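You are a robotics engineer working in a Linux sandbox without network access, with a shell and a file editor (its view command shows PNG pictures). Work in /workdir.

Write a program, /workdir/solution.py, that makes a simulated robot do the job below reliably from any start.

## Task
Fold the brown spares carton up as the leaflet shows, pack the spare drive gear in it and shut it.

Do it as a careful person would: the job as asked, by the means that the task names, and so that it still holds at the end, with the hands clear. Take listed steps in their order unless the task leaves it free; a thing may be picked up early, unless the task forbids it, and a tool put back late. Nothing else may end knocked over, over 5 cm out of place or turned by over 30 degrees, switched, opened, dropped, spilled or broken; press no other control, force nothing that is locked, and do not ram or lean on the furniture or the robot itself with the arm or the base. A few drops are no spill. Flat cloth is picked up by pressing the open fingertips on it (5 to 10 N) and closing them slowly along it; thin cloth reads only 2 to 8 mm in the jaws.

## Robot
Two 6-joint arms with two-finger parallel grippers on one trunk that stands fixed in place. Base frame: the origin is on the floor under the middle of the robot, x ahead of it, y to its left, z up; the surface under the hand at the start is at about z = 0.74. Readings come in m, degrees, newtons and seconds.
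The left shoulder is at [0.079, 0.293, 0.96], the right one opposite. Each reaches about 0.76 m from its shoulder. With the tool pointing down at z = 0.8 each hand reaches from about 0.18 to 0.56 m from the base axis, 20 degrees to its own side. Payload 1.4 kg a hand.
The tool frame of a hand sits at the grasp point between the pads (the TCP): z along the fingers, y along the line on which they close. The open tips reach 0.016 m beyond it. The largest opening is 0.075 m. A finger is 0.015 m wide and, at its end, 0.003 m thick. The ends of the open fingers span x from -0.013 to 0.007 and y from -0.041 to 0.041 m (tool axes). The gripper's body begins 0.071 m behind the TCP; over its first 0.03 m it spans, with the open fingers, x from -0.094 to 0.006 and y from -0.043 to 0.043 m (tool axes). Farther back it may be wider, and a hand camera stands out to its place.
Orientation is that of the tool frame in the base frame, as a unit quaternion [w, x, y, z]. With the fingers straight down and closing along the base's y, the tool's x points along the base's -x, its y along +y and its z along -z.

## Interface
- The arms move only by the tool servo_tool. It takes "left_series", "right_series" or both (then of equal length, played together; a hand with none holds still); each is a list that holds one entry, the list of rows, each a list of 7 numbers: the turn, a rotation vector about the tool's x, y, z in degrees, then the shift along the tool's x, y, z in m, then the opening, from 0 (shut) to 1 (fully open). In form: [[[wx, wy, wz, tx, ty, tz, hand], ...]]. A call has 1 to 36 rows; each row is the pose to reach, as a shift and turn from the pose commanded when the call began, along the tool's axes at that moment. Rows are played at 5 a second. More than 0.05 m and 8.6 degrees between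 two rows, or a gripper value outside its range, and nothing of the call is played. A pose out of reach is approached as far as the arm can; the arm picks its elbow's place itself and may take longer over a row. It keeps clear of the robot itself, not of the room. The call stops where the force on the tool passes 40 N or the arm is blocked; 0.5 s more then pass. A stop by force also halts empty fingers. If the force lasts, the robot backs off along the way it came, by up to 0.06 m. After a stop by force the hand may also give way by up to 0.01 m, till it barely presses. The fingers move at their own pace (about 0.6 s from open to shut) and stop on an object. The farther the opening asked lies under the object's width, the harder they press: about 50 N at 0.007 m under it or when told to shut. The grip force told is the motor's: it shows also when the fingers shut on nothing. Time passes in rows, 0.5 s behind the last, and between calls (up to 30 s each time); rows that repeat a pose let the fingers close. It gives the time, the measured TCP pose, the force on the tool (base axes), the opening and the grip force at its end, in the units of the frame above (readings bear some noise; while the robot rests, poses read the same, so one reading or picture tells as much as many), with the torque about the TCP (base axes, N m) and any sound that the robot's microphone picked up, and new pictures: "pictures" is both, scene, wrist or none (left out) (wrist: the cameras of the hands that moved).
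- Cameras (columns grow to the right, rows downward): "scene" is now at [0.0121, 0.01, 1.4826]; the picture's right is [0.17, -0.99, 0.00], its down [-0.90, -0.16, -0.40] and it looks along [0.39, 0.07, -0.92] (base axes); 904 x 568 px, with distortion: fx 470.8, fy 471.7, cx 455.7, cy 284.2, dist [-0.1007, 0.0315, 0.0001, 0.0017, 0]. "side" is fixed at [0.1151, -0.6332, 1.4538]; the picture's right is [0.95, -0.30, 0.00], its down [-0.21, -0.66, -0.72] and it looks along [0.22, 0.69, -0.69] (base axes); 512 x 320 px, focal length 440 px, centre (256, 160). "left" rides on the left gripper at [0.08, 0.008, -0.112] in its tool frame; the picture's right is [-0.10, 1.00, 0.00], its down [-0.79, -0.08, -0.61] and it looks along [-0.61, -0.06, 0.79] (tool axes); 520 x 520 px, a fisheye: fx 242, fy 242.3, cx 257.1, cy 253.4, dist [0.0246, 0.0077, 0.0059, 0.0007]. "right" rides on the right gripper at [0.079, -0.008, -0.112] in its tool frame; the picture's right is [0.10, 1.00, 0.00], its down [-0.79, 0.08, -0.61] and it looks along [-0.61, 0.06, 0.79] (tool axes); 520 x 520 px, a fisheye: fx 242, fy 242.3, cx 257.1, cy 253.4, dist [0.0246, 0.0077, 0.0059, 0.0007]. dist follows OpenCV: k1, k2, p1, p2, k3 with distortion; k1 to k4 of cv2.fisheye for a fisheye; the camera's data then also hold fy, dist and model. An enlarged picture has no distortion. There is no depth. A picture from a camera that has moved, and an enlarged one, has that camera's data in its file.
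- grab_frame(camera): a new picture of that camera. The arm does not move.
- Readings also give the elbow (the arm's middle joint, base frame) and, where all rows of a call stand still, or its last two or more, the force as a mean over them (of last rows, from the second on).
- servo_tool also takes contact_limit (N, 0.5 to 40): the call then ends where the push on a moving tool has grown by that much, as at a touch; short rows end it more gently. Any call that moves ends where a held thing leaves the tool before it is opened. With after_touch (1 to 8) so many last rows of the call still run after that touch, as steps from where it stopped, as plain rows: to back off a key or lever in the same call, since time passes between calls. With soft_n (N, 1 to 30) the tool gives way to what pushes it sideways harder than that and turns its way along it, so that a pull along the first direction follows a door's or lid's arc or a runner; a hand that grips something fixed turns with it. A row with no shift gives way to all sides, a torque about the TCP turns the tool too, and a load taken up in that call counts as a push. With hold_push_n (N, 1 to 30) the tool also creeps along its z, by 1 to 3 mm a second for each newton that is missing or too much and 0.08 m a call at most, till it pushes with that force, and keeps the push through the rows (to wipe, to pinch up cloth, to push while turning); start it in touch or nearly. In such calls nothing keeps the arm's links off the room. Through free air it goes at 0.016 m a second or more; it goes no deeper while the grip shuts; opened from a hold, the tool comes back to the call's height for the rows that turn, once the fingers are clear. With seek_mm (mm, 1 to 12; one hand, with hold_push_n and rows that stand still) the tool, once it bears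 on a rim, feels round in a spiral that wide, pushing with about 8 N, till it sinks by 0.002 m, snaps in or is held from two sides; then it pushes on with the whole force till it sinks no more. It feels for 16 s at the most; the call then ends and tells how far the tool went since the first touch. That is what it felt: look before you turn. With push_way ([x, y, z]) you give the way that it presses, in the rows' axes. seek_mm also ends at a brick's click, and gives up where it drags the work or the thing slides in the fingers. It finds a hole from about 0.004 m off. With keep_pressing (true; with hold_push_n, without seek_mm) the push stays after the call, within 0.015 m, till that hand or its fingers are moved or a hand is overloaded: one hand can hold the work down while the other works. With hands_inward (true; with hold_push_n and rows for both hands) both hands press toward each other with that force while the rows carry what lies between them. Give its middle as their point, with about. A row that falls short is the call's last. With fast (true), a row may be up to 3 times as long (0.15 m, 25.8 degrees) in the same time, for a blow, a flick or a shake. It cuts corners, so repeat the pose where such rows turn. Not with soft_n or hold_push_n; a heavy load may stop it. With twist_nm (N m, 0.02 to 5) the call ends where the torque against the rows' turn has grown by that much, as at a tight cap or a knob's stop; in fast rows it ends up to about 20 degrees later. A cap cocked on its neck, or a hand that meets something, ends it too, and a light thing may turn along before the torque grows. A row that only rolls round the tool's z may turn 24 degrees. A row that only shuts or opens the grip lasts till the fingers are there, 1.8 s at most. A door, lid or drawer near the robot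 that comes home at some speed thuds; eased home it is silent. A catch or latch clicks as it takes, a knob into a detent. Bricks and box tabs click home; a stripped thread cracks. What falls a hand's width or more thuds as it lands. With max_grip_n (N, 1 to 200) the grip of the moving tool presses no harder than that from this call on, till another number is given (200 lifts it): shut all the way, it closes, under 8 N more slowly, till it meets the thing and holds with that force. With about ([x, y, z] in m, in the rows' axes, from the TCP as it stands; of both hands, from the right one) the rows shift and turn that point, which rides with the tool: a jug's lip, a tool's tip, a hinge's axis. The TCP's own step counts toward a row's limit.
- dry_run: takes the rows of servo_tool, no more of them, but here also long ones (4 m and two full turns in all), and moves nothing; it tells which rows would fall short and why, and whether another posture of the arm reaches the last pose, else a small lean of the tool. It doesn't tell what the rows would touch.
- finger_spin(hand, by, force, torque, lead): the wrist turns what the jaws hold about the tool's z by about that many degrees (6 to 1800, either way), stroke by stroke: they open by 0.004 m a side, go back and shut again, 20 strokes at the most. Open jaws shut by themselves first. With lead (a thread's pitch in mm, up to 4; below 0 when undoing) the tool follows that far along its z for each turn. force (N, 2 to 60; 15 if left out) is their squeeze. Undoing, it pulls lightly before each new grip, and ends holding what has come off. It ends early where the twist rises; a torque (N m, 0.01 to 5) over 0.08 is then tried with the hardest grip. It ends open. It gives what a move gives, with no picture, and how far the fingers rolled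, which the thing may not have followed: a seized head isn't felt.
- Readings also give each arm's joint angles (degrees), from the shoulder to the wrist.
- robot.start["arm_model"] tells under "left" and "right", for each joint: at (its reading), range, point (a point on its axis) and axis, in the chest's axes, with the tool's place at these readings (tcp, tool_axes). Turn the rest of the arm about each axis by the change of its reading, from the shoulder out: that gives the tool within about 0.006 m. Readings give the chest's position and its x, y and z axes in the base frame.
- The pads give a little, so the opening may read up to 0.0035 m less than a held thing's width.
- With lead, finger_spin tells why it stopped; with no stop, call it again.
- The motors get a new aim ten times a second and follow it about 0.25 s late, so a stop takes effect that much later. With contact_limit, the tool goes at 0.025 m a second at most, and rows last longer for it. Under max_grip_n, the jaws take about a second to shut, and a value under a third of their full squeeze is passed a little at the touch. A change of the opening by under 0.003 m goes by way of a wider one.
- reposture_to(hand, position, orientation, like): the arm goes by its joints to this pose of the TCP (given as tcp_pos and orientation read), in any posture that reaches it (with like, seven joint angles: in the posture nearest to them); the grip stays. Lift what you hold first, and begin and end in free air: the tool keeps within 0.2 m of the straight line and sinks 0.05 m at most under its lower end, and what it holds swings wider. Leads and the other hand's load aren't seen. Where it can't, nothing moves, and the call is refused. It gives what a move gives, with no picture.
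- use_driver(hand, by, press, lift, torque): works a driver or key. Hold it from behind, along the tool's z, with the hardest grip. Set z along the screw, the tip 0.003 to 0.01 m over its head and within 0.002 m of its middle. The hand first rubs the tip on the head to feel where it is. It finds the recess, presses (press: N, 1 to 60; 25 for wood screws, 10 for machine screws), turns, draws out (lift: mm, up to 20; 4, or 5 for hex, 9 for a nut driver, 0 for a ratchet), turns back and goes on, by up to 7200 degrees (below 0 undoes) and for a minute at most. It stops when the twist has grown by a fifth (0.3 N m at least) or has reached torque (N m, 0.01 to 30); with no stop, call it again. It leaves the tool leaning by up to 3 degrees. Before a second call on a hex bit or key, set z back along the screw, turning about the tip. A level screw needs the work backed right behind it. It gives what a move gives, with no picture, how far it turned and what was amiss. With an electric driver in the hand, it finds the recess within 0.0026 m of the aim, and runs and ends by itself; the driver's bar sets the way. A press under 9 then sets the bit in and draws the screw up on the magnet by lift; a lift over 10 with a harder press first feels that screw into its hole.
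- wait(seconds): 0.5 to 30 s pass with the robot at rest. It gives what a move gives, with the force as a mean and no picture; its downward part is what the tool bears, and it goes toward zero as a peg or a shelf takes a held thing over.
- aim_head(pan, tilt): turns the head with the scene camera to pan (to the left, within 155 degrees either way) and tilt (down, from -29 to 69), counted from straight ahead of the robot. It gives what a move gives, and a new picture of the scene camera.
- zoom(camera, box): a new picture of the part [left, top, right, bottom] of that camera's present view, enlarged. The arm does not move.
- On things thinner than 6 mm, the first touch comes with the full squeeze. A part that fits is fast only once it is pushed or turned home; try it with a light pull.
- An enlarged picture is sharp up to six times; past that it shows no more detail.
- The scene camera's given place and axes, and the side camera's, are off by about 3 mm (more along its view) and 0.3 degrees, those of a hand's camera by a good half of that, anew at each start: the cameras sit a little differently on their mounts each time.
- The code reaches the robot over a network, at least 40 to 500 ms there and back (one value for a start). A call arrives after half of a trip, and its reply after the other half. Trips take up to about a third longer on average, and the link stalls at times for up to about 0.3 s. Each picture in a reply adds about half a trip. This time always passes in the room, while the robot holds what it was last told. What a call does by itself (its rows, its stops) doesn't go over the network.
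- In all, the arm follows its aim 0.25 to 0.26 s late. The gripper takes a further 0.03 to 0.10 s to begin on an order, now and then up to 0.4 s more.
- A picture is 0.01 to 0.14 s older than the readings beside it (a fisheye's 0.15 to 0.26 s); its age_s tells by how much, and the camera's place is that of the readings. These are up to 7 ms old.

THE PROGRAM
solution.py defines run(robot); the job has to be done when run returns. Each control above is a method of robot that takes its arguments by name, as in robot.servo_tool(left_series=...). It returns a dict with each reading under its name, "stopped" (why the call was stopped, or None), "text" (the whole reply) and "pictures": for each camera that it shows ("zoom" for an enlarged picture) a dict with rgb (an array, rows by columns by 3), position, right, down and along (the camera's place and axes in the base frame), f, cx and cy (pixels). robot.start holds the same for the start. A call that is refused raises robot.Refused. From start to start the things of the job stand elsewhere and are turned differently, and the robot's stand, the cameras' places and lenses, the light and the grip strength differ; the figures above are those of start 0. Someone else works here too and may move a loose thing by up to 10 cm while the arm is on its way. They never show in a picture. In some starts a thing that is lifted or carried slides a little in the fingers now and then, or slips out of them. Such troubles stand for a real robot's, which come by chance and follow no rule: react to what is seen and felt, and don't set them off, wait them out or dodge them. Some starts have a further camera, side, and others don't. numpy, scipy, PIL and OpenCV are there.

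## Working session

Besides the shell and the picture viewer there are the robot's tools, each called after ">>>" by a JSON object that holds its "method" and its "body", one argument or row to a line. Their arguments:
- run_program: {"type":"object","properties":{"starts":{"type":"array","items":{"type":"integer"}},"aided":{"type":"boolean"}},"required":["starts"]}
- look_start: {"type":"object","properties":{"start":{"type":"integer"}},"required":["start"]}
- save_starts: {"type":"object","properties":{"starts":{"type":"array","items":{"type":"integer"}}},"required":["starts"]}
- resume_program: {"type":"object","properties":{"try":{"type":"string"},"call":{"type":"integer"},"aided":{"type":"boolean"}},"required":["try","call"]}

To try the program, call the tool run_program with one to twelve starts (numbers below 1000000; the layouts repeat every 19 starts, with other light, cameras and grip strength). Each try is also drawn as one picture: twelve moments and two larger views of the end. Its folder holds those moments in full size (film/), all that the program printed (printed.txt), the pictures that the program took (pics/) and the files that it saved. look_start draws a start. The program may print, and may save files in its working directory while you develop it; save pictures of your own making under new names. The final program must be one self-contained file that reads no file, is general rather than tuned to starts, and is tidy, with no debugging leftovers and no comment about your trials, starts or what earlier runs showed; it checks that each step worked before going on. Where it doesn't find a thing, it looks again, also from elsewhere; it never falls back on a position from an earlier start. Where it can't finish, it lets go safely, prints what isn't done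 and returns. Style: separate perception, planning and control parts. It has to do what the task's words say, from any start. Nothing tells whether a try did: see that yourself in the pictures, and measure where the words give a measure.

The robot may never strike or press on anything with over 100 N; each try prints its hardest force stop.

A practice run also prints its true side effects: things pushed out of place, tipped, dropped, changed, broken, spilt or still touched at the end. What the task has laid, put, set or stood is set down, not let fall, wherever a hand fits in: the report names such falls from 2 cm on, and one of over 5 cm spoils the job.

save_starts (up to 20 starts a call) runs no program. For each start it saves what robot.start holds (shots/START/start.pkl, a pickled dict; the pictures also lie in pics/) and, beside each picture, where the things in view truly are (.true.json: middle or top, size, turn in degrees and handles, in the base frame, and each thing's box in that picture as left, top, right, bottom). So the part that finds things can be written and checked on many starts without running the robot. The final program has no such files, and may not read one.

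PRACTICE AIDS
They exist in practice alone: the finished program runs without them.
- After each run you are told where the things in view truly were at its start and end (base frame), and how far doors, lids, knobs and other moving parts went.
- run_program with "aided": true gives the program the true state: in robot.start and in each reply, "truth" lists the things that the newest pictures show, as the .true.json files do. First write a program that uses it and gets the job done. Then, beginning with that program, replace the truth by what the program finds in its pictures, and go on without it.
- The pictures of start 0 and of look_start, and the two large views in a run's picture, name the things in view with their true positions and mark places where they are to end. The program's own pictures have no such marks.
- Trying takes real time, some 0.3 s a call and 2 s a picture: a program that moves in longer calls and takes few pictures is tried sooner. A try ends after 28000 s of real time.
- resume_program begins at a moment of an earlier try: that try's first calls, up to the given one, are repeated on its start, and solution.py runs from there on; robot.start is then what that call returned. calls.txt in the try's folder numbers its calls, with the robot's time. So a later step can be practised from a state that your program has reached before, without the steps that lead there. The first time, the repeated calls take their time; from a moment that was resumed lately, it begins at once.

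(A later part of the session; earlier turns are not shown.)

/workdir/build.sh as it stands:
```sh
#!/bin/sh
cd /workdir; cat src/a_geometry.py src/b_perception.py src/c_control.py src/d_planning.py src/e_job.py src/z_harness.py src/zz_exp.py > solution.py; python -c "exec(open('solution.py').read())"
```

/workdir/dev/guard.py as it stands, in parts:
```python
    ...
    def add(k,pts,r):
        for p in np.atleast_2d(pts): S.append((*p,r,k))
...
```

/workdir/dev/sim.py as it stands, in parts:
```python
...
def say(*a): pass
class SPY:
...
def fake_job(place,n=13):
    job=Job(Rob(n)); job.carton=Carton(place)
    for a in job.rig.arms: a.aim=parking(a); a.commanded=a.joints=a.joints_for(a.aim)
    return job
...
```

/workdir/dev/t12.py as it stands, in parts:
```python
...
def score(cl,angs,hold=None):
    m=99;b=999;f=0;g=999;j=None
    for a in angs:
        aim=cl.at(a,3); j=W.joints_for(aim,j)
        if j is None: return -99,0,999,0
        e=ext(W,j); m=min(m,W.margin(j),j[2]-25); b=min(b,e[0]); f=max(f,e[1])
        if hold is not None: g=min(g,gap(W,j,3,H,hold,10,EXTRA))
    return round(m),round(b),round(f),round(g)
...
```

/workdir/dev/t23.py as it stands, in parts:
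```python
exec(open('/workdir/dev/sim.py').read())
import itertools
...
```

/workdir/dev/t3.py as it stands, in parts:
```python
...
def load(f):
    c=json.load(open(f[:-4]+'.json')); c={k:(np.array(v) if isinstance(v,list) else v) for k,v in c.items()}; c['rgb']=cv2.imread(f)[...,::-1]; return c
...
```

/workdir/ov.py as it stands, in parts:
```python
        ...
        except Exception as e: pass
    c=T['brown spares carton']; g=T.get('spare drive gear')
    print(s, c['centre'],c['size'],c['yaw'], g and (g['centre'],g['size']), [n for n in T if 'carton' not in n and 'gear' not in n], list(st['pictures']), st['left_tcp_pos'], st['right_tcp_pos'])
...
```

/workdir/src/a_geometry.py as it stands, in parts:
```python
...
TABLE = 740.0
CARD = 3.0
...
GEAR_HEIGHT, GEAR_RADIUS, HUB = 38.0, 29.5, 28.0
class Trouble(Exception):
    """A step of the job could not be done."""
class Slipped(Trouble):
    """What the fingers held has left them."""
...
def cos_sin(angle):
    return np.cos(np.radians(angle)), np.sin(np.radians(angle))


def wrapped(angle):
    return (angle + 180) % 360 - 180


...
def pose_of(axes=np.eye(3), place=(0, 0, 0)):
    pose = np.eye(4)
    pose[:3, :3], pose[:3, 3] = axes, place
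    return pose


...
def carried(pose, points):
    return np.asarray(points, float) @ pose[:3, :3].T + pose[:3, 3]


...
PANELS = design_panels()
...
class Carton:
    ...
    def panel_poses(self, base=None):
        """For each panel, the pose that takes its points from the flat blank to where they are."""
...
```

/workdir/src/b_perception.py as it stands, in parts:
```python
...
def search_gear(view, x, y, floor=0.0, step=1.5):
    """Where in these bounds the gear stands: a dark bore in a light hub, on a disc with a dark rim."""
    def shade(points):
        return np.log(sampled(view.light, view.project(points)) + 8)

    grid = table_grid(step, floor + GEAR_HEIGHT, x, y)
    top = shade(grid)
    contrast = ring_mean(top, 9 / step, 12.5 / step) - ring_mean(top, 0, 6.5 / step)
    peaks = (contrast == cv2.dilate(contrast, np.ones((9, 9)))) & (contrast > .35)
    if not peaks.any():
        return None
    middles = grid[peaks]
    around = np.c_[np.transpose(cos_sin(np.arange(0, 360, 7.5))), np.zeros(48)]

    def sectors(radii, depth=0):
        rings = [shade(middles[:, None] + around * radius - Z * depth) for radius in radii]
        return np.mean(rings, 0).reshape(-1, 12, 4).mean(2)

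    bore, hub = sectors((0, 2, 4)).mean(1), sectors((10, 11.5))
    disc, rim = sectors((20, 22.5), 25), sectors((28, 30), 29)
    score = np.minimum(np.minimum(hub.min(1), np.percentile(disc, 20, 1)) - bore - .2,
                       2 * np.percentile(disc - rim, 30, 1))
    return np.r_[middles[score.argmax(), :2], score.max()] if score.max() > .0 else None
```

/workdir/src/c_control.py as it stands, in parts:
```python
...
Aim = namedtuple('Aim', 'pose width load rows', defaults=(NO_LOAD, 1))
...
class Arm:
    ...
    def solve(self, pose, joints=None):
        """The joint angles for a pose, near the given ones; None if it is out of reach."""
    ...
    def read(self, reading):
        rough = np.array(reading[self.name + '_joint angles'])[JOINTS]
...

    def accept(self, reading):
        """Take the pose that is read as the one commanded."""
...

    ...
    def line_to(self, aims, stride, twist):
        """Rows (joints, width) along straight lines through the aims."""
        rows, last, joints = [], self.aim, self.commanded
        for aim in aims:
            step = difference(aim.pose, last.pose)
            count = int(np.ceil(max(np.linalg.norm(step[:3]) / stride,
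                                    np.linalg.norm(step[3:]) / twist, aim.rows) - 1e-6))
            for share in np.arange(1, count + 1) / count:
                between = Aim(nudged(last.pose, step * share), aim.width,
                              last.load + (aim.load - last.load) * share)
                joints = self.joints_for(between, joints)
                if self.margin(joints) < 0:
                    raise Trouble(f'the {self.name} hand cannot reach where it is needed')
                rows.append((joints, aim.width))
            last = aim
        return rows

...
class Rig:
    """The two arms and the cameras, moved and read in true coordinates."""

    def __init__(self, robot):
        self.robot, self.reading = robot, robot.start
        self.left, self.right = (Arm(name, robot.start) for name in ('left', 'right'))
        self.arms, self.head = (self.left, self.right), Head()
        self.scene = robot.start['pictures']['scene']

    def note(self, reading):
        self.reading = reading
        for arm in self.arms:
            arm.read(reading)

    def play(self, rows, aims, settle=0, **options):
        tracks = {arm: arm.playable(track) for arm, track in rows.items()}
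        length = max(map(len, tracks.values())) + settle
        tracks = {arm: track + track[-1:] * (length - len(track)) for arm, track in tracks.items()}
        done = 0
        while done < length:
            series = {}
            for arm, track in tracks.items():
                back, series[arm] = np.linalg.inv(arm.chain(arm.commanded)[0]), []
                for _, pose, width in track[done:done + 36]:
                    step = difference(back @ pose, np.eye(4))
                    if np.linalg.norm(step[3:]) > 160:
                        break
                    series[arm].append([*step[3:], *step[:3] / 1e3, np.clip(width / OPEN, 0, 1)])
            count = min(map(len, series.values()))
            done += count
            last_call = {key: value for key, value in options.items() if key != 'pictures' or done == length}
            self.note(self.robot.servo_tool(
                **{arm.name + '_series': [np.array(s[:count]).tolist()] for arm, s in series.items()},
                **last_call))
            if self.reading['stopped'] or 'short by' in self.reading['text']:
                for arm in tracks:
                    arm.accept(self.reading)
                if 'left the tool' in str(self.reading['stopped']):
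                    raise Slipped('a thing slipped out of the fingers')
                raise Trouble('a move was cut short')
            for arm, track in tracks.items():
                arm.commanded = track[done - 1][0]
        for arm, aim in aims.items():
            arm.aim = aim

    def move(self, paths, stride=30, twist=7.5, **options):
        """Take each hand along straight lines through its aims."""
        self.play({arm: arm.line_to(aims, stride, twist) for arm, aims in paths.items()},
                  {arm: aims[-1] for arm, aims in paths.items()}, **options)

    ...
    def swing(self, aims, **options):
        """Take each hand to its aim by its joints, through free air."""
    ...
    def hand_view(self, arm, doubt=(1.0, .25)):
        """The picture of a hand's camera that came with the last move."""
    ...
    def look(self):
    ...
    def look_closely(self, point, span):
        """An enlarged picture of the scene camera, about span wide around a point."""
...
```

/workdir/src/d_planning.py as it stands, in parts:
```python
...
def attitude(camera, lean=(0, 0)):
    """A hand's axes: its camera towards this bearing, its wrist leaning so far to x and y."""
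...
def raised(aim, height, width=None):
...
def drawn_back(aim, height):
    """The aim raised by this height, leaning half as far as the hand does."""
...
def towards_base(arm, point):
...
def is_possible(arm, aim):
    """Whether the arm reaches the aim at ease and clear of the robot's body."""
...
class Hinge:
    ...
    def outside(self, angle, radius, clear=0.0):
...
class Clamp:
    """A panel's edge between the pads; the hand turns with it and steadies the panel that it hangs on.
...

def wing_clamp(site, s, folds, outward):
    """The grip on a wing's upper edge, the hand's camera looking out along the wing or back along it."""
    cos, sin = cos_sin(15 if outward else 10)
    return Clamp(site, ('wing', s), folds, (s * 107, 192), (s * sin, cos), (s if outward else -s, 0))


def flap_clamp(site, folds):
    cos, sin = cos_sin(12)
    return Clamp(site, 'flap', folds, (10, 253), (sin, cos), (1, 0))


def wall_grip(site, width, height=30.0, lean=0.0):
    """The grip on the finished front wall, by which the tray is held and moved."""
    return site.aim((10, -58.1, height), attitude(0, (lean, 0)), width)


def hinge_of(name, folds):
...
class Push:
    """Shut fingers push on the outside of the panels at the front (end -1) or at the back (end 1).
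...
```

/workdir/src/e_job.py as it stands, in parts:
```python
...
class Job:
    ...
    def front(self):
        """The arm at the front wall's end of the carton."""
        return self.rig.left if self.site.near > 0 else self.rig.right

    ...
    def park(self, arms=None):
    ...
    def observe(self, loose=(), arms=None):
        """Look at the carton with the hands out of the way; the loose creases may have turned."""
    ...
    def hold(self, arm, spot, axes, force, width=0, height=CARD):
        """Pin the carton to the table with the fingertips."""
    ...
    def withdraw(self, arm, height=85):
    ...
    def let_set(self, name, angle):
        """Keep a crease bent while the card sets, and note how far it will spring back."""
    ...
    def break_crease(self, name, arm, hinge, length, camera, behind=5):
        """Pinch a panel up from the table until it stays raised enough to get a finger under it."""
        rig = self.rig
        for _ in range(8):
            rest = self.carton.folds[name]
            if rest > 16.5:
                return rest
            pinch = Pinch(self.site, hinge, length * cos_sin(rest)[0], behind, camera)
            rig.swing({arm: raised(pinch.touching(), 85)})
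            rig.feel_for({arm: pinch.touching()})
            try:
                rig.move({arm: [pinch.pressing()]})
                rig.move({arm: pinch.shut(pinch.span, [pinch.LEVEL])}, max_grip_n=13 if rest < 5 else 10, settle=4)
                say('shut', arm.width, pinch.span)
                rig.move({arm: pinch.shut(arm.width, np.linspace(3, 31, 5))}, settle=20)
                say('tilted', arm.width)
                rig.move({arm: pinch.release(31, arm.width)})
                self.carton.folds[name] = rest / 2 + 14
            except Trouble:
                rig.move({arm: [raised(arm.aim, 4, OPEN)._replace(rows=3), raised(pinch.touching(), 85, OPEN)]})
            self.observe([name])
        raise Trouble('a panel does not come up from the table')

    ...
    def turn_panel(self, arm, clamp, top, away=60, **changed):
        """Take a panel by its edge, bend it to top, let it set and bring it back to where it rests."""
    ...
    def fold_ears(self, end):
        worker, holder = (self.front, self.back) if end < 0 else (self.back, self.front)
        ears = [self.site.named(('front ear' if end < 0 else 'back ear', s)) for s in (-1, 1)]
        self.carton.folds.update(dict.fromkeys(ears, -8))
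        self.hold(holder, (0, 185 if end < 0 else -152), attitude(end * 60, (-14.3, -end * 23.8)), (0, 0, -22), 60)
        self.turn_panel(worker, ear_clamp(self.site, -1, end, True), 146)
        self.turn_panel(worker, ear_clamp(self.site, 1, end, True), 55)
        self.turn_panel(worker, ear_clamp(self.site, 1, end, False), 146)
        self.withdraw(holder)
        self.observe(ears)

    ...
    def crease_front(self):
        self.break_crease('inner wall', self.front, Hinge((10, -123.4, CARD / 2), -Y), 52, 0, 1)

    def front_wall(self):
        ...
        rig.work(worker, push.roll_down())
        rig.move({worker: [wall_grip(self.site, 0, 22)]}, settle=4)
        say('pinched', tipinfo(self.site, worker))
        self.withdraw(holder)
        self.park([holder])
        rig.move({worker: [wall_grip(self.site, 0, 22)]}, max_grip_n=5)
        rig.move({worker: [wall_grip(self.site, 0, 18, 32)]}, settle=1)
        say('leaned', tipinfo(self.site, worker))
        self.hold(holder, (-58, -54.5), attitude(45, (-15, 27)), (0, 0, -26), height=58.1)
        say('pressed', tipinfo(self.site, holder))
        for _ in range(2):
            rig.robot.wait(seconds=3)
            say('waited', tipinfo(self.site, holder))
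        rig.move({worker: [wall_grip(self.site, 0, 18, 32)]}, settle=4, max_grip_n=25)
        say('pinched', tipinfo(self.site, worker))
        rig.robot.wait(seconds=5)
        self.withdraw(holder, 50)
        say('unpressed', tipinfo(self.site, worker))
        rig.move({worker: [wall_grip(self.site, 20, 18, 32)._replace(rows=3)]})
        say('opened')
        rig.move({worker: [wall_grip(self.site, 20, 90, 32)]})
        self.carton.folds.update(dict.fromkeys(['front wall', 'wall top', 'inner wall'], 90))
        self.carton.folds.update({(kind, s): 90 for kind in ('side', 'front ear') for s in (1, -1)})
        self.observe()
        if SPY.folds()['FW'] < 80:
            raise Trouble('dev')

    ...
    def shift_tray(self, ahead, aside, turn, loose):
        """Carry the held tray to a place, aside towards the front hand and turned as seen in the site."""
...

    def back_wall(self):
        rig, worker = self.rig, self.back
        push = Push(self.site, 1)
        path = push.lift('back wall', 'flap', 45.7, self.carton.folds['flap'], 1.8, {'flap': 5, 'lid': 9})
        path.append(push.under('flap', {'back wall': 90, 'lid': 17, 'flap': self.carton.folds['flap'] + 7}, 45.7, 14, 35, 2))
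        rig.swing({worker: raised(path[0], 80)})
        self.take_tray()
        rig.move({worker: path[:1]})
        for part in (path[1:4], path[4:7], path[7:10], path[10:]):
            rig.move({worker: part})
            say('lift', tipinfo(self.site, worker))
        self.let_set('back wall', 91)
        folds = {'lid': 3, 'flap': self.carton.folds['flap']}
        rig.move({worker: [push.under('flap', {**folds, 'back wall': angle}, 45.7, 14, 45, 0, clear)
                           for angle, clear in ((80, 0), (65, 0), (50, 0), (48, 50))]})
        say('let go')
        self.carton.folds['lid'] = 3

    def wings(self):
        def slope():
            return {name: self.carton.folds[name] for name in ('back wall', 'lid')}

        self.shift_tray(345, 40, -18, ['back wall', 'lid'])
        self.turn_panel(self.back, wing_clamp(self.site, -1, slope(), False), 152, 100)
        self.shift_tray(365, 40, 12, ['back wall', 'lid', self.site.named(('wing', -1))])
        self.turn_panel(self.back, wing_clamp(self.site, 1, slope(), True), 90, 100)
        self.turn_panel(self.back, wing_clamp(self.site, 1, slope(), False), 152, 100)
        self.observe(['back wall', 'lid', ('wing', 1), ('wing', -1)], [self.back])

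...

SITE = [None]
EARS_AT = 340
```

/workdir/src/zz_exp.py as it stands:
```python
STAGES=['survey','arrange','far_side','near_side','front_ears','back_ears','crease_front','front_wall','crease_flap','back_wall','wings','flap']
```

```bash
cd /workdir; python - <<'EOF'
import re
p='src/b_perception.py'; s=open(p).read()
s=s.replace("    return np.r_[middles[score.argmax(), :2], score.max()] if score.max() > .0 else None","    return middles[score.argmax(), :2] if score.max() > .15 else None")
open(p,'w').write(s)
p='src/d_planning.py'; s=open(p).read()
a=s.index('def wing_clamp'); b=s.index('def wall_grip')
s=s[:a]+'''def wing_clamp(site, s, folds, outward):
    """The grip on a wing's upper edge, the hand's camera looking out along the wing or back along it."""
    cos, sin = cos_sin(10 if s > 0 else 3)
    return Clamp(site, ('wing', s), folds, (s * 107, 192), (s * sin, cos), (s if outward else -s, 0))


def flap_clamp(site, folds):
    cos, sin = cos_sin(28)
    return Clamp(site, 'flap', folds, (20, 253), (sin, cos), (1, 0))


'''+s[b:]
s+='''

    def on_face(self, name, folds, radius, lean, push, extra=(0, 0), clear=0.0):
        """The upper fingertip bears on a panel so far from its crease, with an extra force inward and up."""
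        hinge = hinge_of(name, folds)
        force = push * hinge.axes(folds[name])[1]
        return self.at(hinge.outside(folds[name], radius, clear), lean,
                       np.add((-self.end * force[1], force[2]), extra))


def gear_aim(spot, height, bearing, lean, width):
    """The pads on the gear's hub, with the gear's underside so high over the table."""
    axes = attitude(bearing, lean * np.array(cos_sin(bearing)))
    return Aim(pose_of(axes, np.r_[spot, TABLE + height + 28.5] - axes @ (-2, 0, 6)), width)


def gear_stance(arm, spot, goal):
    """The bearings of the hand's camera at the two places, and the least lean that suits both."""
    for lean in range(0, 41, 5):
        for turn in (0, 30, -30, 60, -60):
            bearing = 180 + wrapped(towards_base(arm, np.r_[spot, 0]) + turn - 180)
            if all(is_possible(arm, gear_aim(at, height, way, lean, 55))
                   for at, way in ((spot, bearing), (goal, 180)) for height in (0, 90)):
                return bearing, 180, lean
    return None


def carrying_heights(carton, spots):
    """How high the gear must be at each spot for it and the hand to clear the carton."""
    points = np.concatenate([carried(pose, np.c_[side, 0 * side[:, 0]])
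                             for name, pose in carton.panel_poses().items()
                             for side in np.linspace(PANELS[name].outline, np.roll(PANELS[name].outline, 1, 0), 12)])
    away = np.linalg.norm(spots[:, None] - points[:, :2], axis=2)
    return np.maximum((points[:, 2] - TABLE + np.interp(away, (70, 71, 125, 126), (20, -75, -75, -999))).max(1), 14)
'''
open(p,'w').write(s)

p='src/e_job.py'; s=open(p).read()
a=s.index("        self.hold(holder, (-58, -54.5)"); b=s.index("        say('unpressed'")
s=s[:a]+'''        self.hold(holder, (-52, -54.5), attitude(45, (-15, 27)), (0, 0, -26), height=58.1)
        say('pressed', tipinfo(self.site, holder))
        self.withdraw(holder, 50)
'''+s[b:]
a=s.index("    def wings(self):"); b=s.index("SITE = [None]")
s=s[:a]+'''    def fold_wing(self, s, outward, tray, top):
        self.shift_tray(*tray, LID_CREASES)
        slope = {name: self.carton.folds[name] for name in ('back wall', 'lid')}
        self.turn_panel(self.back, wing_clamp(self.site, s, slope, outward), top, 75)

    def wings(self):
        self.fold_wing(-1, False, (345, 70, -15), 152)
        self.fold_wing(1, True, (360, 70, 22), 100)
        self.fold_wing(1, False, (380, 70, 0), 152)

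    def flap(self):
        rig, arm, folds = self.rig, self.back, self.carton.folds
        self.shift_tray(318, 50, 27, LID_CREASES)
        start, low, top = folds['flap'], 22 - folds['lid'], 112

        def at(wall, angle, width, out=0):
            return flap_clamp(self.site, {'back wall': wall, 'lid': folds['lid']}).at(angle, width, out)

        rig.swing({arm: at(folds['back wall'], start, 50, 60)})
        rig.move({arm: [at(folds['back wall'], start, width) for width in (50, 0)]}, settle=4, max_grip_n=25)
        say('clamped', tipinfo(self.site, arm))
        rig.move({arm: [at(*angles, 0) for angles in np.linspace((folds['back wall'], start), (low, top), 14)]})
        say('turned', tipinfo(self.site, arm))
        rest = self.let_set('flap', top)
        rig.move({arm: [at(*angles, 0) for angles in np.linspace((low, top), (folds['back wall'], rest), 7)]
                  + [at(folds['back wall'], rest, 30)._replace(rows=3), at(folds['back wall'], rest, 30, 50)]})
        self.shift_tray(340, 20, 0, LID_CREASES)
        rig.move({self.front: [wall_grip(self.site, 30)._replace(rows=3), wall_grip(self.site, 30, 90)]})
        self.observe(LID_CREASES)

    def find_gear(self):
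        """Look for the gear with the hands out of the way, turning the head if need be."""
        self.park()
        for pan in (0, 30, -30):
            if pan:
                self.rig.robot.aim_head(pan=pan, tilt=62)
            spot = search_gear(self.rig.look(), (150, 690), (-480, 480))
            if pan:
                self.rig.robot.aim_head(pan=0, tilt=66)
            if spot is not None:
                return spot
        raise Trouble('the gear is not to be seen')

    def move_gear(self, goal, floor):
        """Take the gear by its hub and set it down at the goal, so high over the table."""
        rig, spot = self.rig, self.find_gear()
        say('gear seen', spot)
        arm = rig.left if spot[1] > -60 else rig.right
        for _ in range(4):
            stance = gear_stance(arm, spot, goal)
            if stance is None:
                raise Trouble('the gear is out of reach')
            bearing, last_bearing, lean = stance
            rig.swing({arm: gear_aim(spot, 90, bearing, lean, 55)})
            rig.move({arm: [gear_aim(spot, 45, bearing, lean, 55)]}, settle=2, pictures='wrist')
            seen = search_gear(rig.hand_view(arm), *np.add.outer(spot, (-130, 130)), step=1)
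            say('gear near', seen, stance)
            if seen is None:
                raise Trouble('the gear is not under the hand')
            moved, spot = np.linalg.norm(seen - spot), seen
            if moved < 15:
                break
        rig.move({arm: [gear_aim(spot, height, bearing, lean, 55) for height in (35, 0)]}, settle=1, stride=15)
        rig.move({arm: [gear_aim(spot, 0, bearing, lean, 0)]}, settle=4, max_grip_n=50)
        say('gripped', arm.width, arm.felt)
        if abs(arm.width - HUB) > 5:
            raise Trouble('the gear is not between the fingers')
        count = 2 + int(np.linalg.norm(goal - spot) / 20)
        spots, bearings = np.linspace(spot, goal, count), np.linspace(bearing, last_bearing, count)
        path = [gear_aim(*step, lean, 0) for step in zip(spots, carrying_heights(self.carton, spots), bearings)]
        rig.move({arm: path + [gear_aim(goal, floor + height, last_bearing, lean, 0) for height in (6, -1)]},
                 settle=2, stride=20)
        say('carried', arm.width, arm.felt)
        rig.move({arm: [gear_aim(goal, floor - 1, last_bearing, lean, 50)._replace(rows=4),
                        gear_aim(goal, 90, last_bearing, lean, 50)]})
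        say('set', SPY.T['spare drive gear']['centre'], SPY.T['spare drive gear']['tilt'])

    def pack(self):
        self.move_gear(carried(self.carton.pose, Y * 0)[:2], CARD)
        self.observe(LID_CREASES)

    def shut(self):
        rig, front, back, folds = self.rig, self.front, self.back, self.carton.folds
        behind, before = Push(self.site, 1), Push(self.site, -1)

        def lid(wall, angle, radius, lean, push, extra=(0, 0), clear=0.0):
            return behind.on_face('lid', {'back wall': wall, 'lid': angle}, radius, lean, push, extra, clear)

        def flap(lid_angle, angle, radius, push, clear=0.0):
            return before.on_face('flap', {'back wall': 90, 'lid': lid_angle, 'flap': angle}, radius, 45, push, (0, 0), clear)

        def tell(text):
            say(text, 'B', tipinfo(self.site, back), 'F', tipinfo(self.site, front))
            rig.look_closely(carried(self.carton.pose, Z * 50), 300)

        wall, slack = folds['back wall'], folds['lid']
        first = lid(wall, slack, 97, 55, 0, clear=16)
        rig.swing({back: raised(first, 80)})
        self.hold(front, (10, -58), attitude(0, (0, -45)), (0, 1, -14), height=58.1)
        rig.move({back: [first, lid(wall, slack, 97, 55, 1.5)]
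                  + [lid(*step, 1.8) for step in np.linspace((wall, slack + 5, 97, 55), (90, 10, 97, 45), 6)[1:]]})
        tell('wall up')
        rig.move({back: [lid(90, 20, 92, 45, 3), lid(90, 24, 70, 45, 3), lid(90, 28, 50, 45, 4, (1, 0))]})
        tell('slid')
        rig.move({back: [lid(90, angle, 50, 40, 3.6, (1, -1)) for angle in (35, 42, 48, 54)]})
        tell('wings in')
        rest = folds['flap']
        rig.move({back: [lid(90, 54, 50, 40, 0, (1.2, -4))]})
        off = drawn_back(raised(front.aim, 3), 40)
        rig.move({front: [raised(front.aim, 3)._replace(rows=2), off, flap(54, rest, 33, 0, 22), flap(54, rest, 33, 0, 3)]})
        tell('at flap')
        for angle, share in ((rest + 8, .6), (85, 1), (98, 1), (110, 1)):
            rig.move({front: [flap(56, angle, 33, 5.2 * share)],
                      back: [lid(90, 56, 50, 40, 0, (1.2 + 4.3 * share * (angle > 80), -3))]})
            tell('flap')
        for angle, radius in ((63, 30), (69, 25), (75, 17)):
            rig.move({front: [flap(angle, 108, radius, 5.2)], back: [lid(90, angle, 50, 40, 0, (5.5, -4))]})
            tell('down')
        rig.move({front: [drawn_back(raised(front.aim, 2), 50)], back: [lid(90, 77, 50, 40, 0, (2.5, -6))]})
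        tell('flap free')
        rig.move({back: [lid(90, angle, 50, 40, 0, (2.5, -8)) for angle in (83, 90)]})
        tell('shut')
        self.hold(front, (10, -40), attitude(0, (0, -40)), (0, 2, -14), height=58.1)
        tell('pressed')
        rig.robot.wait(seconds=10)
        self.withdraw(back, 50)
        tell('back off')
        self.withdraw(front, 50)
        tell('front off')
        self.park()
        rig.robot.wait(seconds=10)
        tell('end')


LID_CREASES = ['back wall', 'lid', 'flap', ('wing', 1), ('wing', -1)]
'''+s[b:]
open(p,'w').write(s)
open('src/zz_exp.py','w').write("STAGES=['survey','arrange','far_side','near_side','front_ears','back_ears','crease_front','front_wall','crease_flap','back_wall','wings','flap','pack','shut']\n")
EOF
./build.sh
cat > dev/t24.py <<'EOF'
exec(open('/workdir/dev/sim.py').read())
def tipinfo(*a): pass
VERB=len(sys.argv)>1
SPY.T={'spare drive gear':{'centre':0,'tilt':0}}
Rig.look_closely=lambda *a:None; Rig.hand_view=lambda *a:None
G=np.array([487,202.])
Job.find_gear=lambda s:(s.park(),G)[1]; search_gear=lambda *a,**k:G
_f=Rig.play
def pl(self,rows,aims,**kw):
    _f(self,rows,aims,**kw)
    if kw.get('max_grip_n')==50:
        for a in rows: a.width=27
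Rig.play=pl
for yaw in (178,2):
  print('yaw',yaw); job=fake_job([335,0,yaw]); job.carton.folds.update({k:90 for k in PANELS if k[0] in('side','front ear','back ear') or k in('front wall','wall top','inner wall')}); job.carton.folds['flap']=26
  for n in STAGES[STAGES.index("back_wall"):]:
    print(n); getattr(job,n)()
    if n=='back_wall': job.carton.folds['back wall']=44
    if n=='wings': job.carton.folds['flap']=-3
EOF
python dev/t24.py
```

```text
yaw 178
back_wall
wings
flap
!! pl:10 rows 14 gap 19(5, 6) body 232 far 422 margin 38 r5
!! pl:10 rows 12 gap 19(5, 6) body 200 far 376 margin 40 r5
pack
shut
yaw 2
back_wall
wings
flap
packTraceback (most recent call last):
  File "/workdir/dev/t24.py", line 17, in <module>
    print(n); getattr(job,n)()
              ~~~~~~~~~~~~~~^^
  File "<string>", line 1514, in pack
  File "<string>", line 1506, in move_gear
  File "<string>", line 712, in move
  File "<string>", line 579, in line_to
Trouble: the left hand cannot reach where it is needed
```

>>> {"method": "resume_program", "body": {
  "try": "040_start8",
  "call": 176,
  "aided": true
}}

```text
start 8: the program ran to its end; ended at 561 s after 30 calls; force stops 0; side effects: none; picture: runs/045_start8/film.png
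truly, at the start (base frame, m): brown spares carton middle [0.36, -0.005, 0.741], turned -156.0 degrees; spare drive gear middle [0.487, 0.202, 0.759], turned -17.0 degrees; brown spares carton inside top [0.361, -0.007, 0.743], turned -156.0 degrees; brown spares carton right back ear middle [0.3, -0.127, 0.741], turned to 0.0 degrees (shut 90.0, open 0.0); brown spares carton back wall middle [0.396, -0.087, 0.741], turned to -0.0 degrees (shut 90.0, open 0.0); brown spares carton right side middle [0.265, -0.047, 0.741], turned to -0.0 degrees (shut 90.0, open 0.0); brown spares carton right lid wing middle [0.346, -0.203, 0.741], turned to 0.0 degrees (shut 90.0, open 0.0); brown spares carton lid middle [0.43, -0.164, 0.741], turned to -0.0 degrees (shut 90.0, open 0.0); brown spares carton right front ear middle [0.23, 0.034, 0.741], turned to -0.0 degrees (shut 90.0, open 0.0); brown spares carton front wall middle [0.324, 0.077, 0.741], turned to -0.0 degrees (shut 90.0, open 0.0); brown spares carton left back ear middle [0.491, -0.044, 0.741], turned to 0.0 degrees (shut 90.0, open 0.0); brown spares carton left side middle [0.456, 0.037, 0.741], turned to -0.0 degrees (shut 90.0, open 0.0); brown spares carton wall top middle [0.312, 0.105, 0.741], turned to -0.0 degrees (shut 90.0, open 0.0); brown spares carton left lid wing middle [0.515, -0.13, 0.741], turned to 0.0 degrees (shut 90.0, open 0.0); brown spares carton lid flap middle [0.461, -0.236, 0.741], turned to -0.0 degrees (shut 90.0, open 0.0); brown spares carton inner wall middle [0.3, 0.133, 0.741], turned to -0.0 degrees (shut 90.0, open 0.0)
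truly, at the end (base frame, m): brown spares carton middle [0.348, 0.037, 0.741], turned 178.0 degrees; spare drive gear middle [0.487, 0.202, 0.759], turned -17.0 degrees; brown spares carton inside top [0.347, 0.035, 0.743], turned 178.0 degrees; brown spares carton lid flap middle [0.34, -0.215, 0.742], turned to 0.2 degrees (shut 90.0, open 0.0); brown spares carton right lid wing middle [0.25, -0.136, 0.742], turned to 0.5 degrees (shut 90.0, open 0.0); brown spares carton lid middle [0.342, -0.136, 0.742], turned to -0.2 degrees (shut 90.0, open 0.0); brown spares carton wall top middle [0.35, 0.133, 0.788], turned to 33.3 degrees (shut 90.0, open 0.0); brown spares carton left lid wing middle [0.434, -0.142, 0.742], turned to 0.2 degrees (shut 90.0, open 0.0); brown spares carton inner wall middle [0.35, 0.108, 0.802], turned to 72.4 degrees (shut 90.0, open 0.0); brown spares carton front wall middle [0.35, 0.116, 0.763], turned to 52.0 degrees (shut 90.0, open 0.0); brown spares carton right front ear middle [0.3, 0.099, 0.771], turned to 86.3 degrees (shut 90.0, open 0.0); brown spares carton left front ear middle [0.4, 0.096, 0.772], turned to 86.1 degrees (shut 90.0, open 0.0); brown spares carton back wall middle [0.345, -0.052, 0.742], turned to 0.1 degrees (shut 90.0, open 0.0); brown spares carton right back ear middle [0.296, -0.022, 0.771], turned to 85.3 degrees (shut 90.0, open 0.0); brown spares carton right side middle [0.269, 0.039, 0.769], turned to 85.0 degrees (shut 90.0, open 0.0); brown spares carton left back ear middle [0.396, -0.025, 0.772], turned to 85.0 degrees (shut 90.0, open 0.0)
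truly, parts that move: brown spares carton right back ear turns from 90 (shut) to 0 (open) degrees: 0 at the start, 0 to 85.7 on the way, 85.3 at the end; brown spares carton back wall turns from 90 (shut) to 0 (open) degrees: -0 at the start, -0 to 0.4 on the way, 0.1 at the end; brown spares carton right side turns from 90 (shut) to 0 (open) degrees: -0 at the start, -0 to 88 on the way, 85 at the end; brown spares carton right lid wing turns from 90 (shut) to 0 (open) degrees: 0 at the start, 0 to 0.5 on the way, 0.5 at the end; brown spares carton lid turns from 90 (shut) to 0 (open) degrees: -0 at the start, -0.2 to 0.2 on the way, -0.2 at the end; brown spares carton right front ear turns from 90 (shut) to 0 (open) degrees: -0 at the start, -0 to 90.8 on the way, 86.3 at the end; brown spares carton front wall turns from 90 (shut) to 0 (open) degrees: -0 at the start, -0 to 90.5 on the way, 52 at the end; brown spares carton left back ear turns from 90 (shut) to 0 (open) degrees: 0 at the start, 0 to 85.4 on the way, 85 at the end
resumed /workdir/state/501.7_0.267_-0.436.pkl [ 0.   0.   0.1  0.1  0.2 -0.1 -0.1]
[181] lift tip [   5.9 -149.3   47.1] off [0.9 3.8 4.5] F [3.3 1.3 1.3] w 0.0 | LFE=86 RFE=86 LBE=85 RBE=86 LS=84 RS=85 FW=17 WT=6 IW=28 @=(341, 8, 741, 181, 0)
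[182] lift tip [   6.1 -121.6   76.6] off [1.  3.5 2.8] F [ 1.7 -2.3 -0.4] w 0.0 | FW=38 WT=8 IW=31
[183] lift tip [  5.5 -84.9  94.4] off [0.4 3.5 2. ] F [ 0.  -1.5 -1.6] w 0.0 | FW=62
[184] lift tip [  4.6 -44.   95.1] off [-0.4  3.4  1.1] F [ 0.1 -1.3  0.4] w 0.0 | LFE=89 RFE=89 LS=83 RS=84 FW=87
[185] lift tip [ 12.8 -23.5  70.3] off [-2.1  5.3  0.2] F [ 3.6 -2.6  3.6] w 0.0 | LFE=91 RFE=91 FW=90 WT=14 IW=68
[186] lift tip [ 13.3 -83.7  67.7] off [-2.   6.1 -1.7] F [-1.7  3.1  1.6] w 64.1 | LFE=89 RFE=89 FW=87 WT=11 IW=78
[187]   work tip [  4.8 -80.3  60.8] off [-0.4  4.5  3.4] F [ 3.5 -5.1 11.9] w 60.1 | FW=85 IW=86
[188]   work tip [  4.6 -74.   45.7] off [-0.4  0.9 -0.1] F [-0.6 -0.9  3.7] w 47.9 | LS=85 RS=85 IW=108
[189]   work tip [  4.6 -27.3  35. ] off [-0.3  0.5 -1. ] F [0.8 0.3 3.9] w 36.4 | LFE=90 RFE=90 FW=90 WT=10 IW=123
  NOTE 190 stopped in row 2 (left hand): the held thing left the tool; the commanded pose is now the measured one ['stopped in row 2 (left hand): the held thing left the tool; the commanded pose is now the measured one']
[191]   work tip [ 15.7 -35.3  28.6] off [ 0.7 -1.   0.7] F [-0.4 -1.7  9.6] w 27.7 | LS=86 RS=86 WT=21 IW=126
[192]   work tip [  6.1 -41.4  25.9] off [ 1.  -1.1  4.1] F [-2.8 -0.4 12.4] w 21.6 | WT=32 IW=125
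[193]   work tip [  6.4 -47.8  22.9] off [ 1.3 -1.6  4. ] F [ 3.1 -3.5 12.8] w 14.8 | LS=87 RS=87 WT=45 IW=124
[194]   work tip [  6.1 -53.1  21.8] off [ 1.  -2.5  3.9] F [-3.4  1.9 11. ] w 9.4 | WT=56 IW=122
[195] pinched tip [  6.2 -53.5  22.3] off [ 1.1 -1.5  0.3] F [-2.7  0.9  3.1] w 8.3 | LS=88 RS=88 WT=58 IW=121
[199] leaned tip [ 10.8 -52.9  17.2] off [ 0.7 -1.2 -0.8] F [-1.5  1.2  1.5] w 9.0 | WT=60 IW=120 @=(340, 6, 742, 180, 0)
[201] pressed tip [-66.9 -52.   59. ] off [-12.8   1.7   3.9] F [5.7 5.  8.6] w 0.0 | IW=119
[202] unpressed tip [ 10.8 -52.9  17.1] off [ 0.7 -1.2 -0.9] F [-0.7 -1.2  1.1] w 9.0 | @=(340, 6, 741, 180, 0)
[203] opened | WT=51 IW=114 @=(340, 11, 742, 180, 0)
[206] seen [342.1  29.3 177.9] {} | LFE=86 RFE=86 RBE=85 RS=85 FW=52 WT=33 IW=72 @=(348, 37, 741, 178, 0)
[206] FAILED Trouble('dev') ['run:1639', 'front_wall:1398'] | LFE=86 RFE=86 LBE=85 RBE=85 LS=88 RS=85 FW=52 WT=33 IW=72 @=(348, 37, 741, 178, 0)
```

```bash
cd /workdir; cat > dev/lg.py <<'EOF'
import pickle,sys,numpy as np
np.set_printoptions(precision=1,suppress=True,linewidth=200)
K=np.array([250,330,330,20,14,10])*1e3
L=pickle.load(open(sys.argv[1]+'/log.pkl','rb'))
for i,(n,mv,c,j,J,f,t) in enumerate(L):
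    if n==sys.argv[2] and mv and int(sys.argv[3])<=i//2<=int(sys.argv[4]):
        tau=np.radians(c-j)*K; print(i//2,'q',j,'d',c-j,'wrench',np.linalg.solve(J.T,tau)*[1,1,1,1e-3,1e-3,1e-3]*[1,1,1,10,10,10],'felt',f,t*10)
EOF
python dev/lg.py runs/045_start8 right 0 30; echo; python dev/lg.py runs/044_start8 right 18 26; cat runs/045_start8/calls.txt | tail -12 | cut -c1-150; ls runs/045_start8/film
```

```text
1 q [ 31.5  17.4 120.9  16.7  59.6  -1.5] d [-0.2  0.6 -0.4 -0.1 -0.2 -0.2] wrench [ 21.    7.5  -3.2 -18.1  41.8  26.7] felt [ 1.2  0.2 -0.5] [ 0.1  0.2 -0.1]
2 q [ 34.8  34.  122.3  -2.7  61.3   1.6] d [ 0.3  1.6  0.1  2.1  5.5 -1.9] wrench [ 17.   15.  -27.4 -22.   33.9  21.6] felt [ 0.2 -6.6 28.3] [-2.4  1.3 -0.2]
19 q [ 29.1  17.  120.7  14.3  52.7  -0.5] d [ 2.2  0.9 -0.3  2.4  6.7 -1.2] wrench [  9.4  34.1  -5.4 -73.5  22.6  28.9] felt [ 0.2  0.8 -3.5] [ 0.3 -0.1 -0.6]
20 q [-36.5  13.5 113.   55.7  83.1  10.8] d [ 1.6 -7.2  0.4  2.1  4.9  1.7] wrench [-108.3  114.    58.9 -290.4 -269.3  -45.9] felt [ 2.5 -1.5 -0.5] [0.3 0.1 0.2]
23 q [32.7 59.2 34.4 78.7 51.2 -9.5] d [ 2.2  0.9  1.9 -1.2  6.6  1.8] wrench [-169.7  -58.8  -77.9  210.9 -295.4 -278.4] felt [-7.6 -4.6 -2. ] [ 0.3 -0.2  0.2]
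24 q [36.7 61.1 53.1 55.7 58.3 -7.1] d [ 0.8  3.   0.5 -0.1  8.7 -1.2] wrench [ 54.1  42.5 -24.4 -99.2 118.1  84.5] felt [-5.7 -5.   8.6] [ 0.1 -0.4  0.2]
25 q [34.3 57.4 45.1 68.4 51.8 -7.8] d [ 1.7  2.2  0.3 -0.1  6.1  1.3] wrench [  49.8   44.4   -6.1 -101.2  101.6   98.4] felt [-6.6 -2.9 -1.5] [-0.2 -0.6 -0.2]
28 q [-36.9  13.6 112.9  56.3  83.2  10.2] d [ 2.  -7.3  0.4  1.5  4.8  2.3] wrench [-105.8  121.7   58.4 -305.8 -268.8  -42.7] felt [ 1.7 -1.5  0.1] [ 0.4  0.1 -0.1]

18 q [ 31.2  17.9 120.5  16.8  59.4  -2.1] d [ 0.2  0.  -0.  -0.1  0.   0.4] wrench [-0.7  2.2  0.  -3.  -0.9 -0.7] felt [ 3.7  0.6 -2.5] [ 0.2 -0.5  0.1]
19 q [-34.7   6.3 113.4  57.6  87.7  12.4] d [-0.1 -0.  -0.1  0.2  0.3  0.1] wrench [ 0.8 -2.6  2.5  4.5  3.3 -0.4] felt [ 0.3 -0.5 -0.7] [ 0.1 -0.3  0.2]
22 q [34.4 64.1 28.7 79.9 58.  -8.1] d [ 0.2 -0.7  1.4  0.9 -0.2 -0.1] wrench [-246.  -136.1  -85.7  382.1 -471.8 -355.6] felt [-7.7 -4.4 -0.4] [ 1.2 -2.3 -0.2]
23 q [36.9 63.6 49.6 58.  59.4 -6.2] d [ 0.2  2.4  0.5 -0.5  7.5 -2.6] wrench [ 41.3  28.5 -20.7 -69.2  88.7  61.4] felt [ 1.6 -0.7 26.9] [-0.8  1.1  0.2]
25 q [35.6 61.5 41.4 70.6 57.9 -6.9] d [ 0.1  0.3 -0.3  0.  -0.  -0.1] wrench [ 33.2  20.1   6.7 -51.7  66.8  50. ] felt [-2.7 -1.  -2. ] [ 0.4 -0.4 -0.3]
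195 537.4 s servo_tool
196 539.2 s servo_tool
197 542.6 s servo_tool
198 543.6 s servo_tool
199 545.5 s servo_tool
200 549.8 s servo_tool
201 552.4 s servo_tool
202 554.0 s servo_tool
203 555.6 s servo_tool
204 557.0 s servo_tool
205 560.8 s servo_tool
206 561.1 s zoom
00_500s.png
01_500s.png
02_527s.png
03_527s.png
04_527s.png
05_527s.png
06_556s.png
07_556s.png
08_556s.png
09_556s.png
10_561s.png
11_561s.png
```

View /workdir/runs/045_start8/film.png

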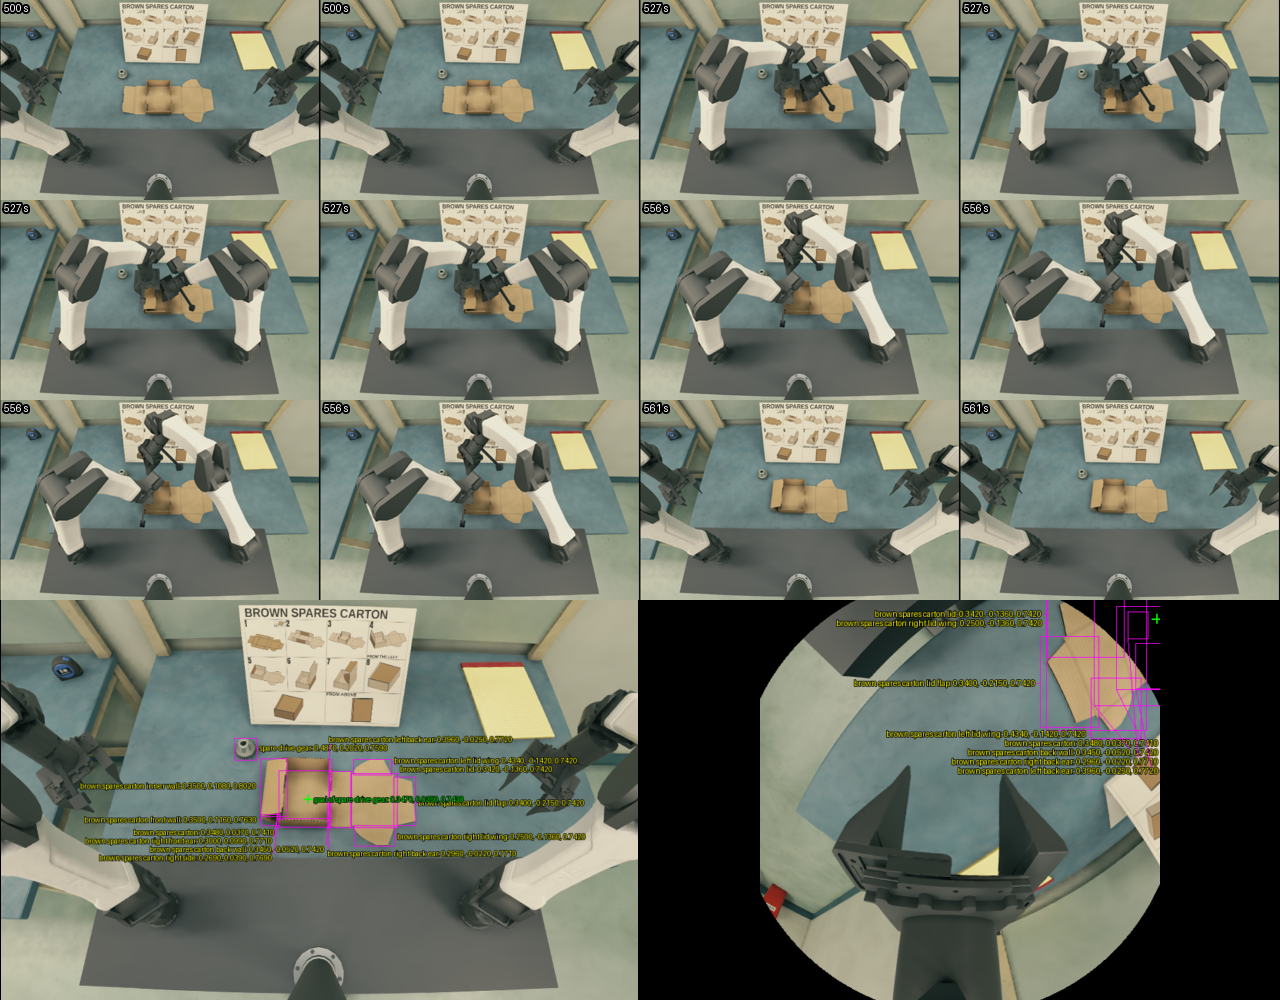

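```bash
cd /workdir; python - <<'EOF'
p='src/c_control.py'; s=open(p).read()
old=s[s.index("            if self.reading['stopped'] or 'short by'"):s.index("            for arm, track in tracks.items():\n                arm.commanded")]
s=s.replace(old,'''            if self.reading['stopped'] or 'short by' in self.reading['text']:
                self.cut_short(tracks)
''')
s=s.replace('''    def move(self, paths''','''    def cut_short(self, moving):
        """A stop makes both hands rest where they are: take that in, and tell what happened."""
        stop = self.reading['stopped']
        for arm in self.arms if stop else moving:
            arm.accept(self.reading)
        if 'left the tool' in str(stop):
            raise Slipped('a thing slipped out of the fingers')
        raise Trouble('a move was cut short')

    def move(self, paths''')
s=s.replace('''        for aim in aims:
            try:
                self.move({arm: [aim]}, **options)
            except Slipped:
                self.move({arm: [aim]}, **options)
''','''        other = self.right if arm is self.left else self.left
        hold = other.aim._replace(rows=3)
        for aim in aims:
            try:
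                self.move({arm: [aim]}, **options)
            except Slipped:
                self.move({other: [hold]})
                self.move({arm: [aim]}, **options)
''')
s=s.replace('''        self.reading = reading
        for arm in self.arms:''','''        self.reading = reading
        self.clicks += sum(line.count('click') for line in reading['text'].split('\\n') if 'heard' in line)
        for arm in self.arms:''')
s=s.replace('''    """The two arms and the cameras, moved and read in true coordinates."""
''','''    """The two arms and the cameras, moved and read in true coordinates."""

    clicks = 0
''')
open(p,'w').write(s)
p='src/e_job.py'; s=open(p).read()
a=s.index("        self.hold(holder, (-52, -54.5)"); b=s.index("        say('unpressed'")
s=s[:a]+'''        for y, force in ((-54.5, 26), (-53, 31), (-56.5, 31)):
            self.hold(holder, (-52, y), attitude(45, (-15, 27)), (0, 0, -force), height=58.1)
            say('pressed', tipinfo(self.site, holder), rig.clicks)
            self.withdraw(holder, 50)
            if rig.clicks >= 2:
                break
'''+s[b:]
open(p,'w').write(s)
EOF
./build.sh
```

```text
(no output)
```

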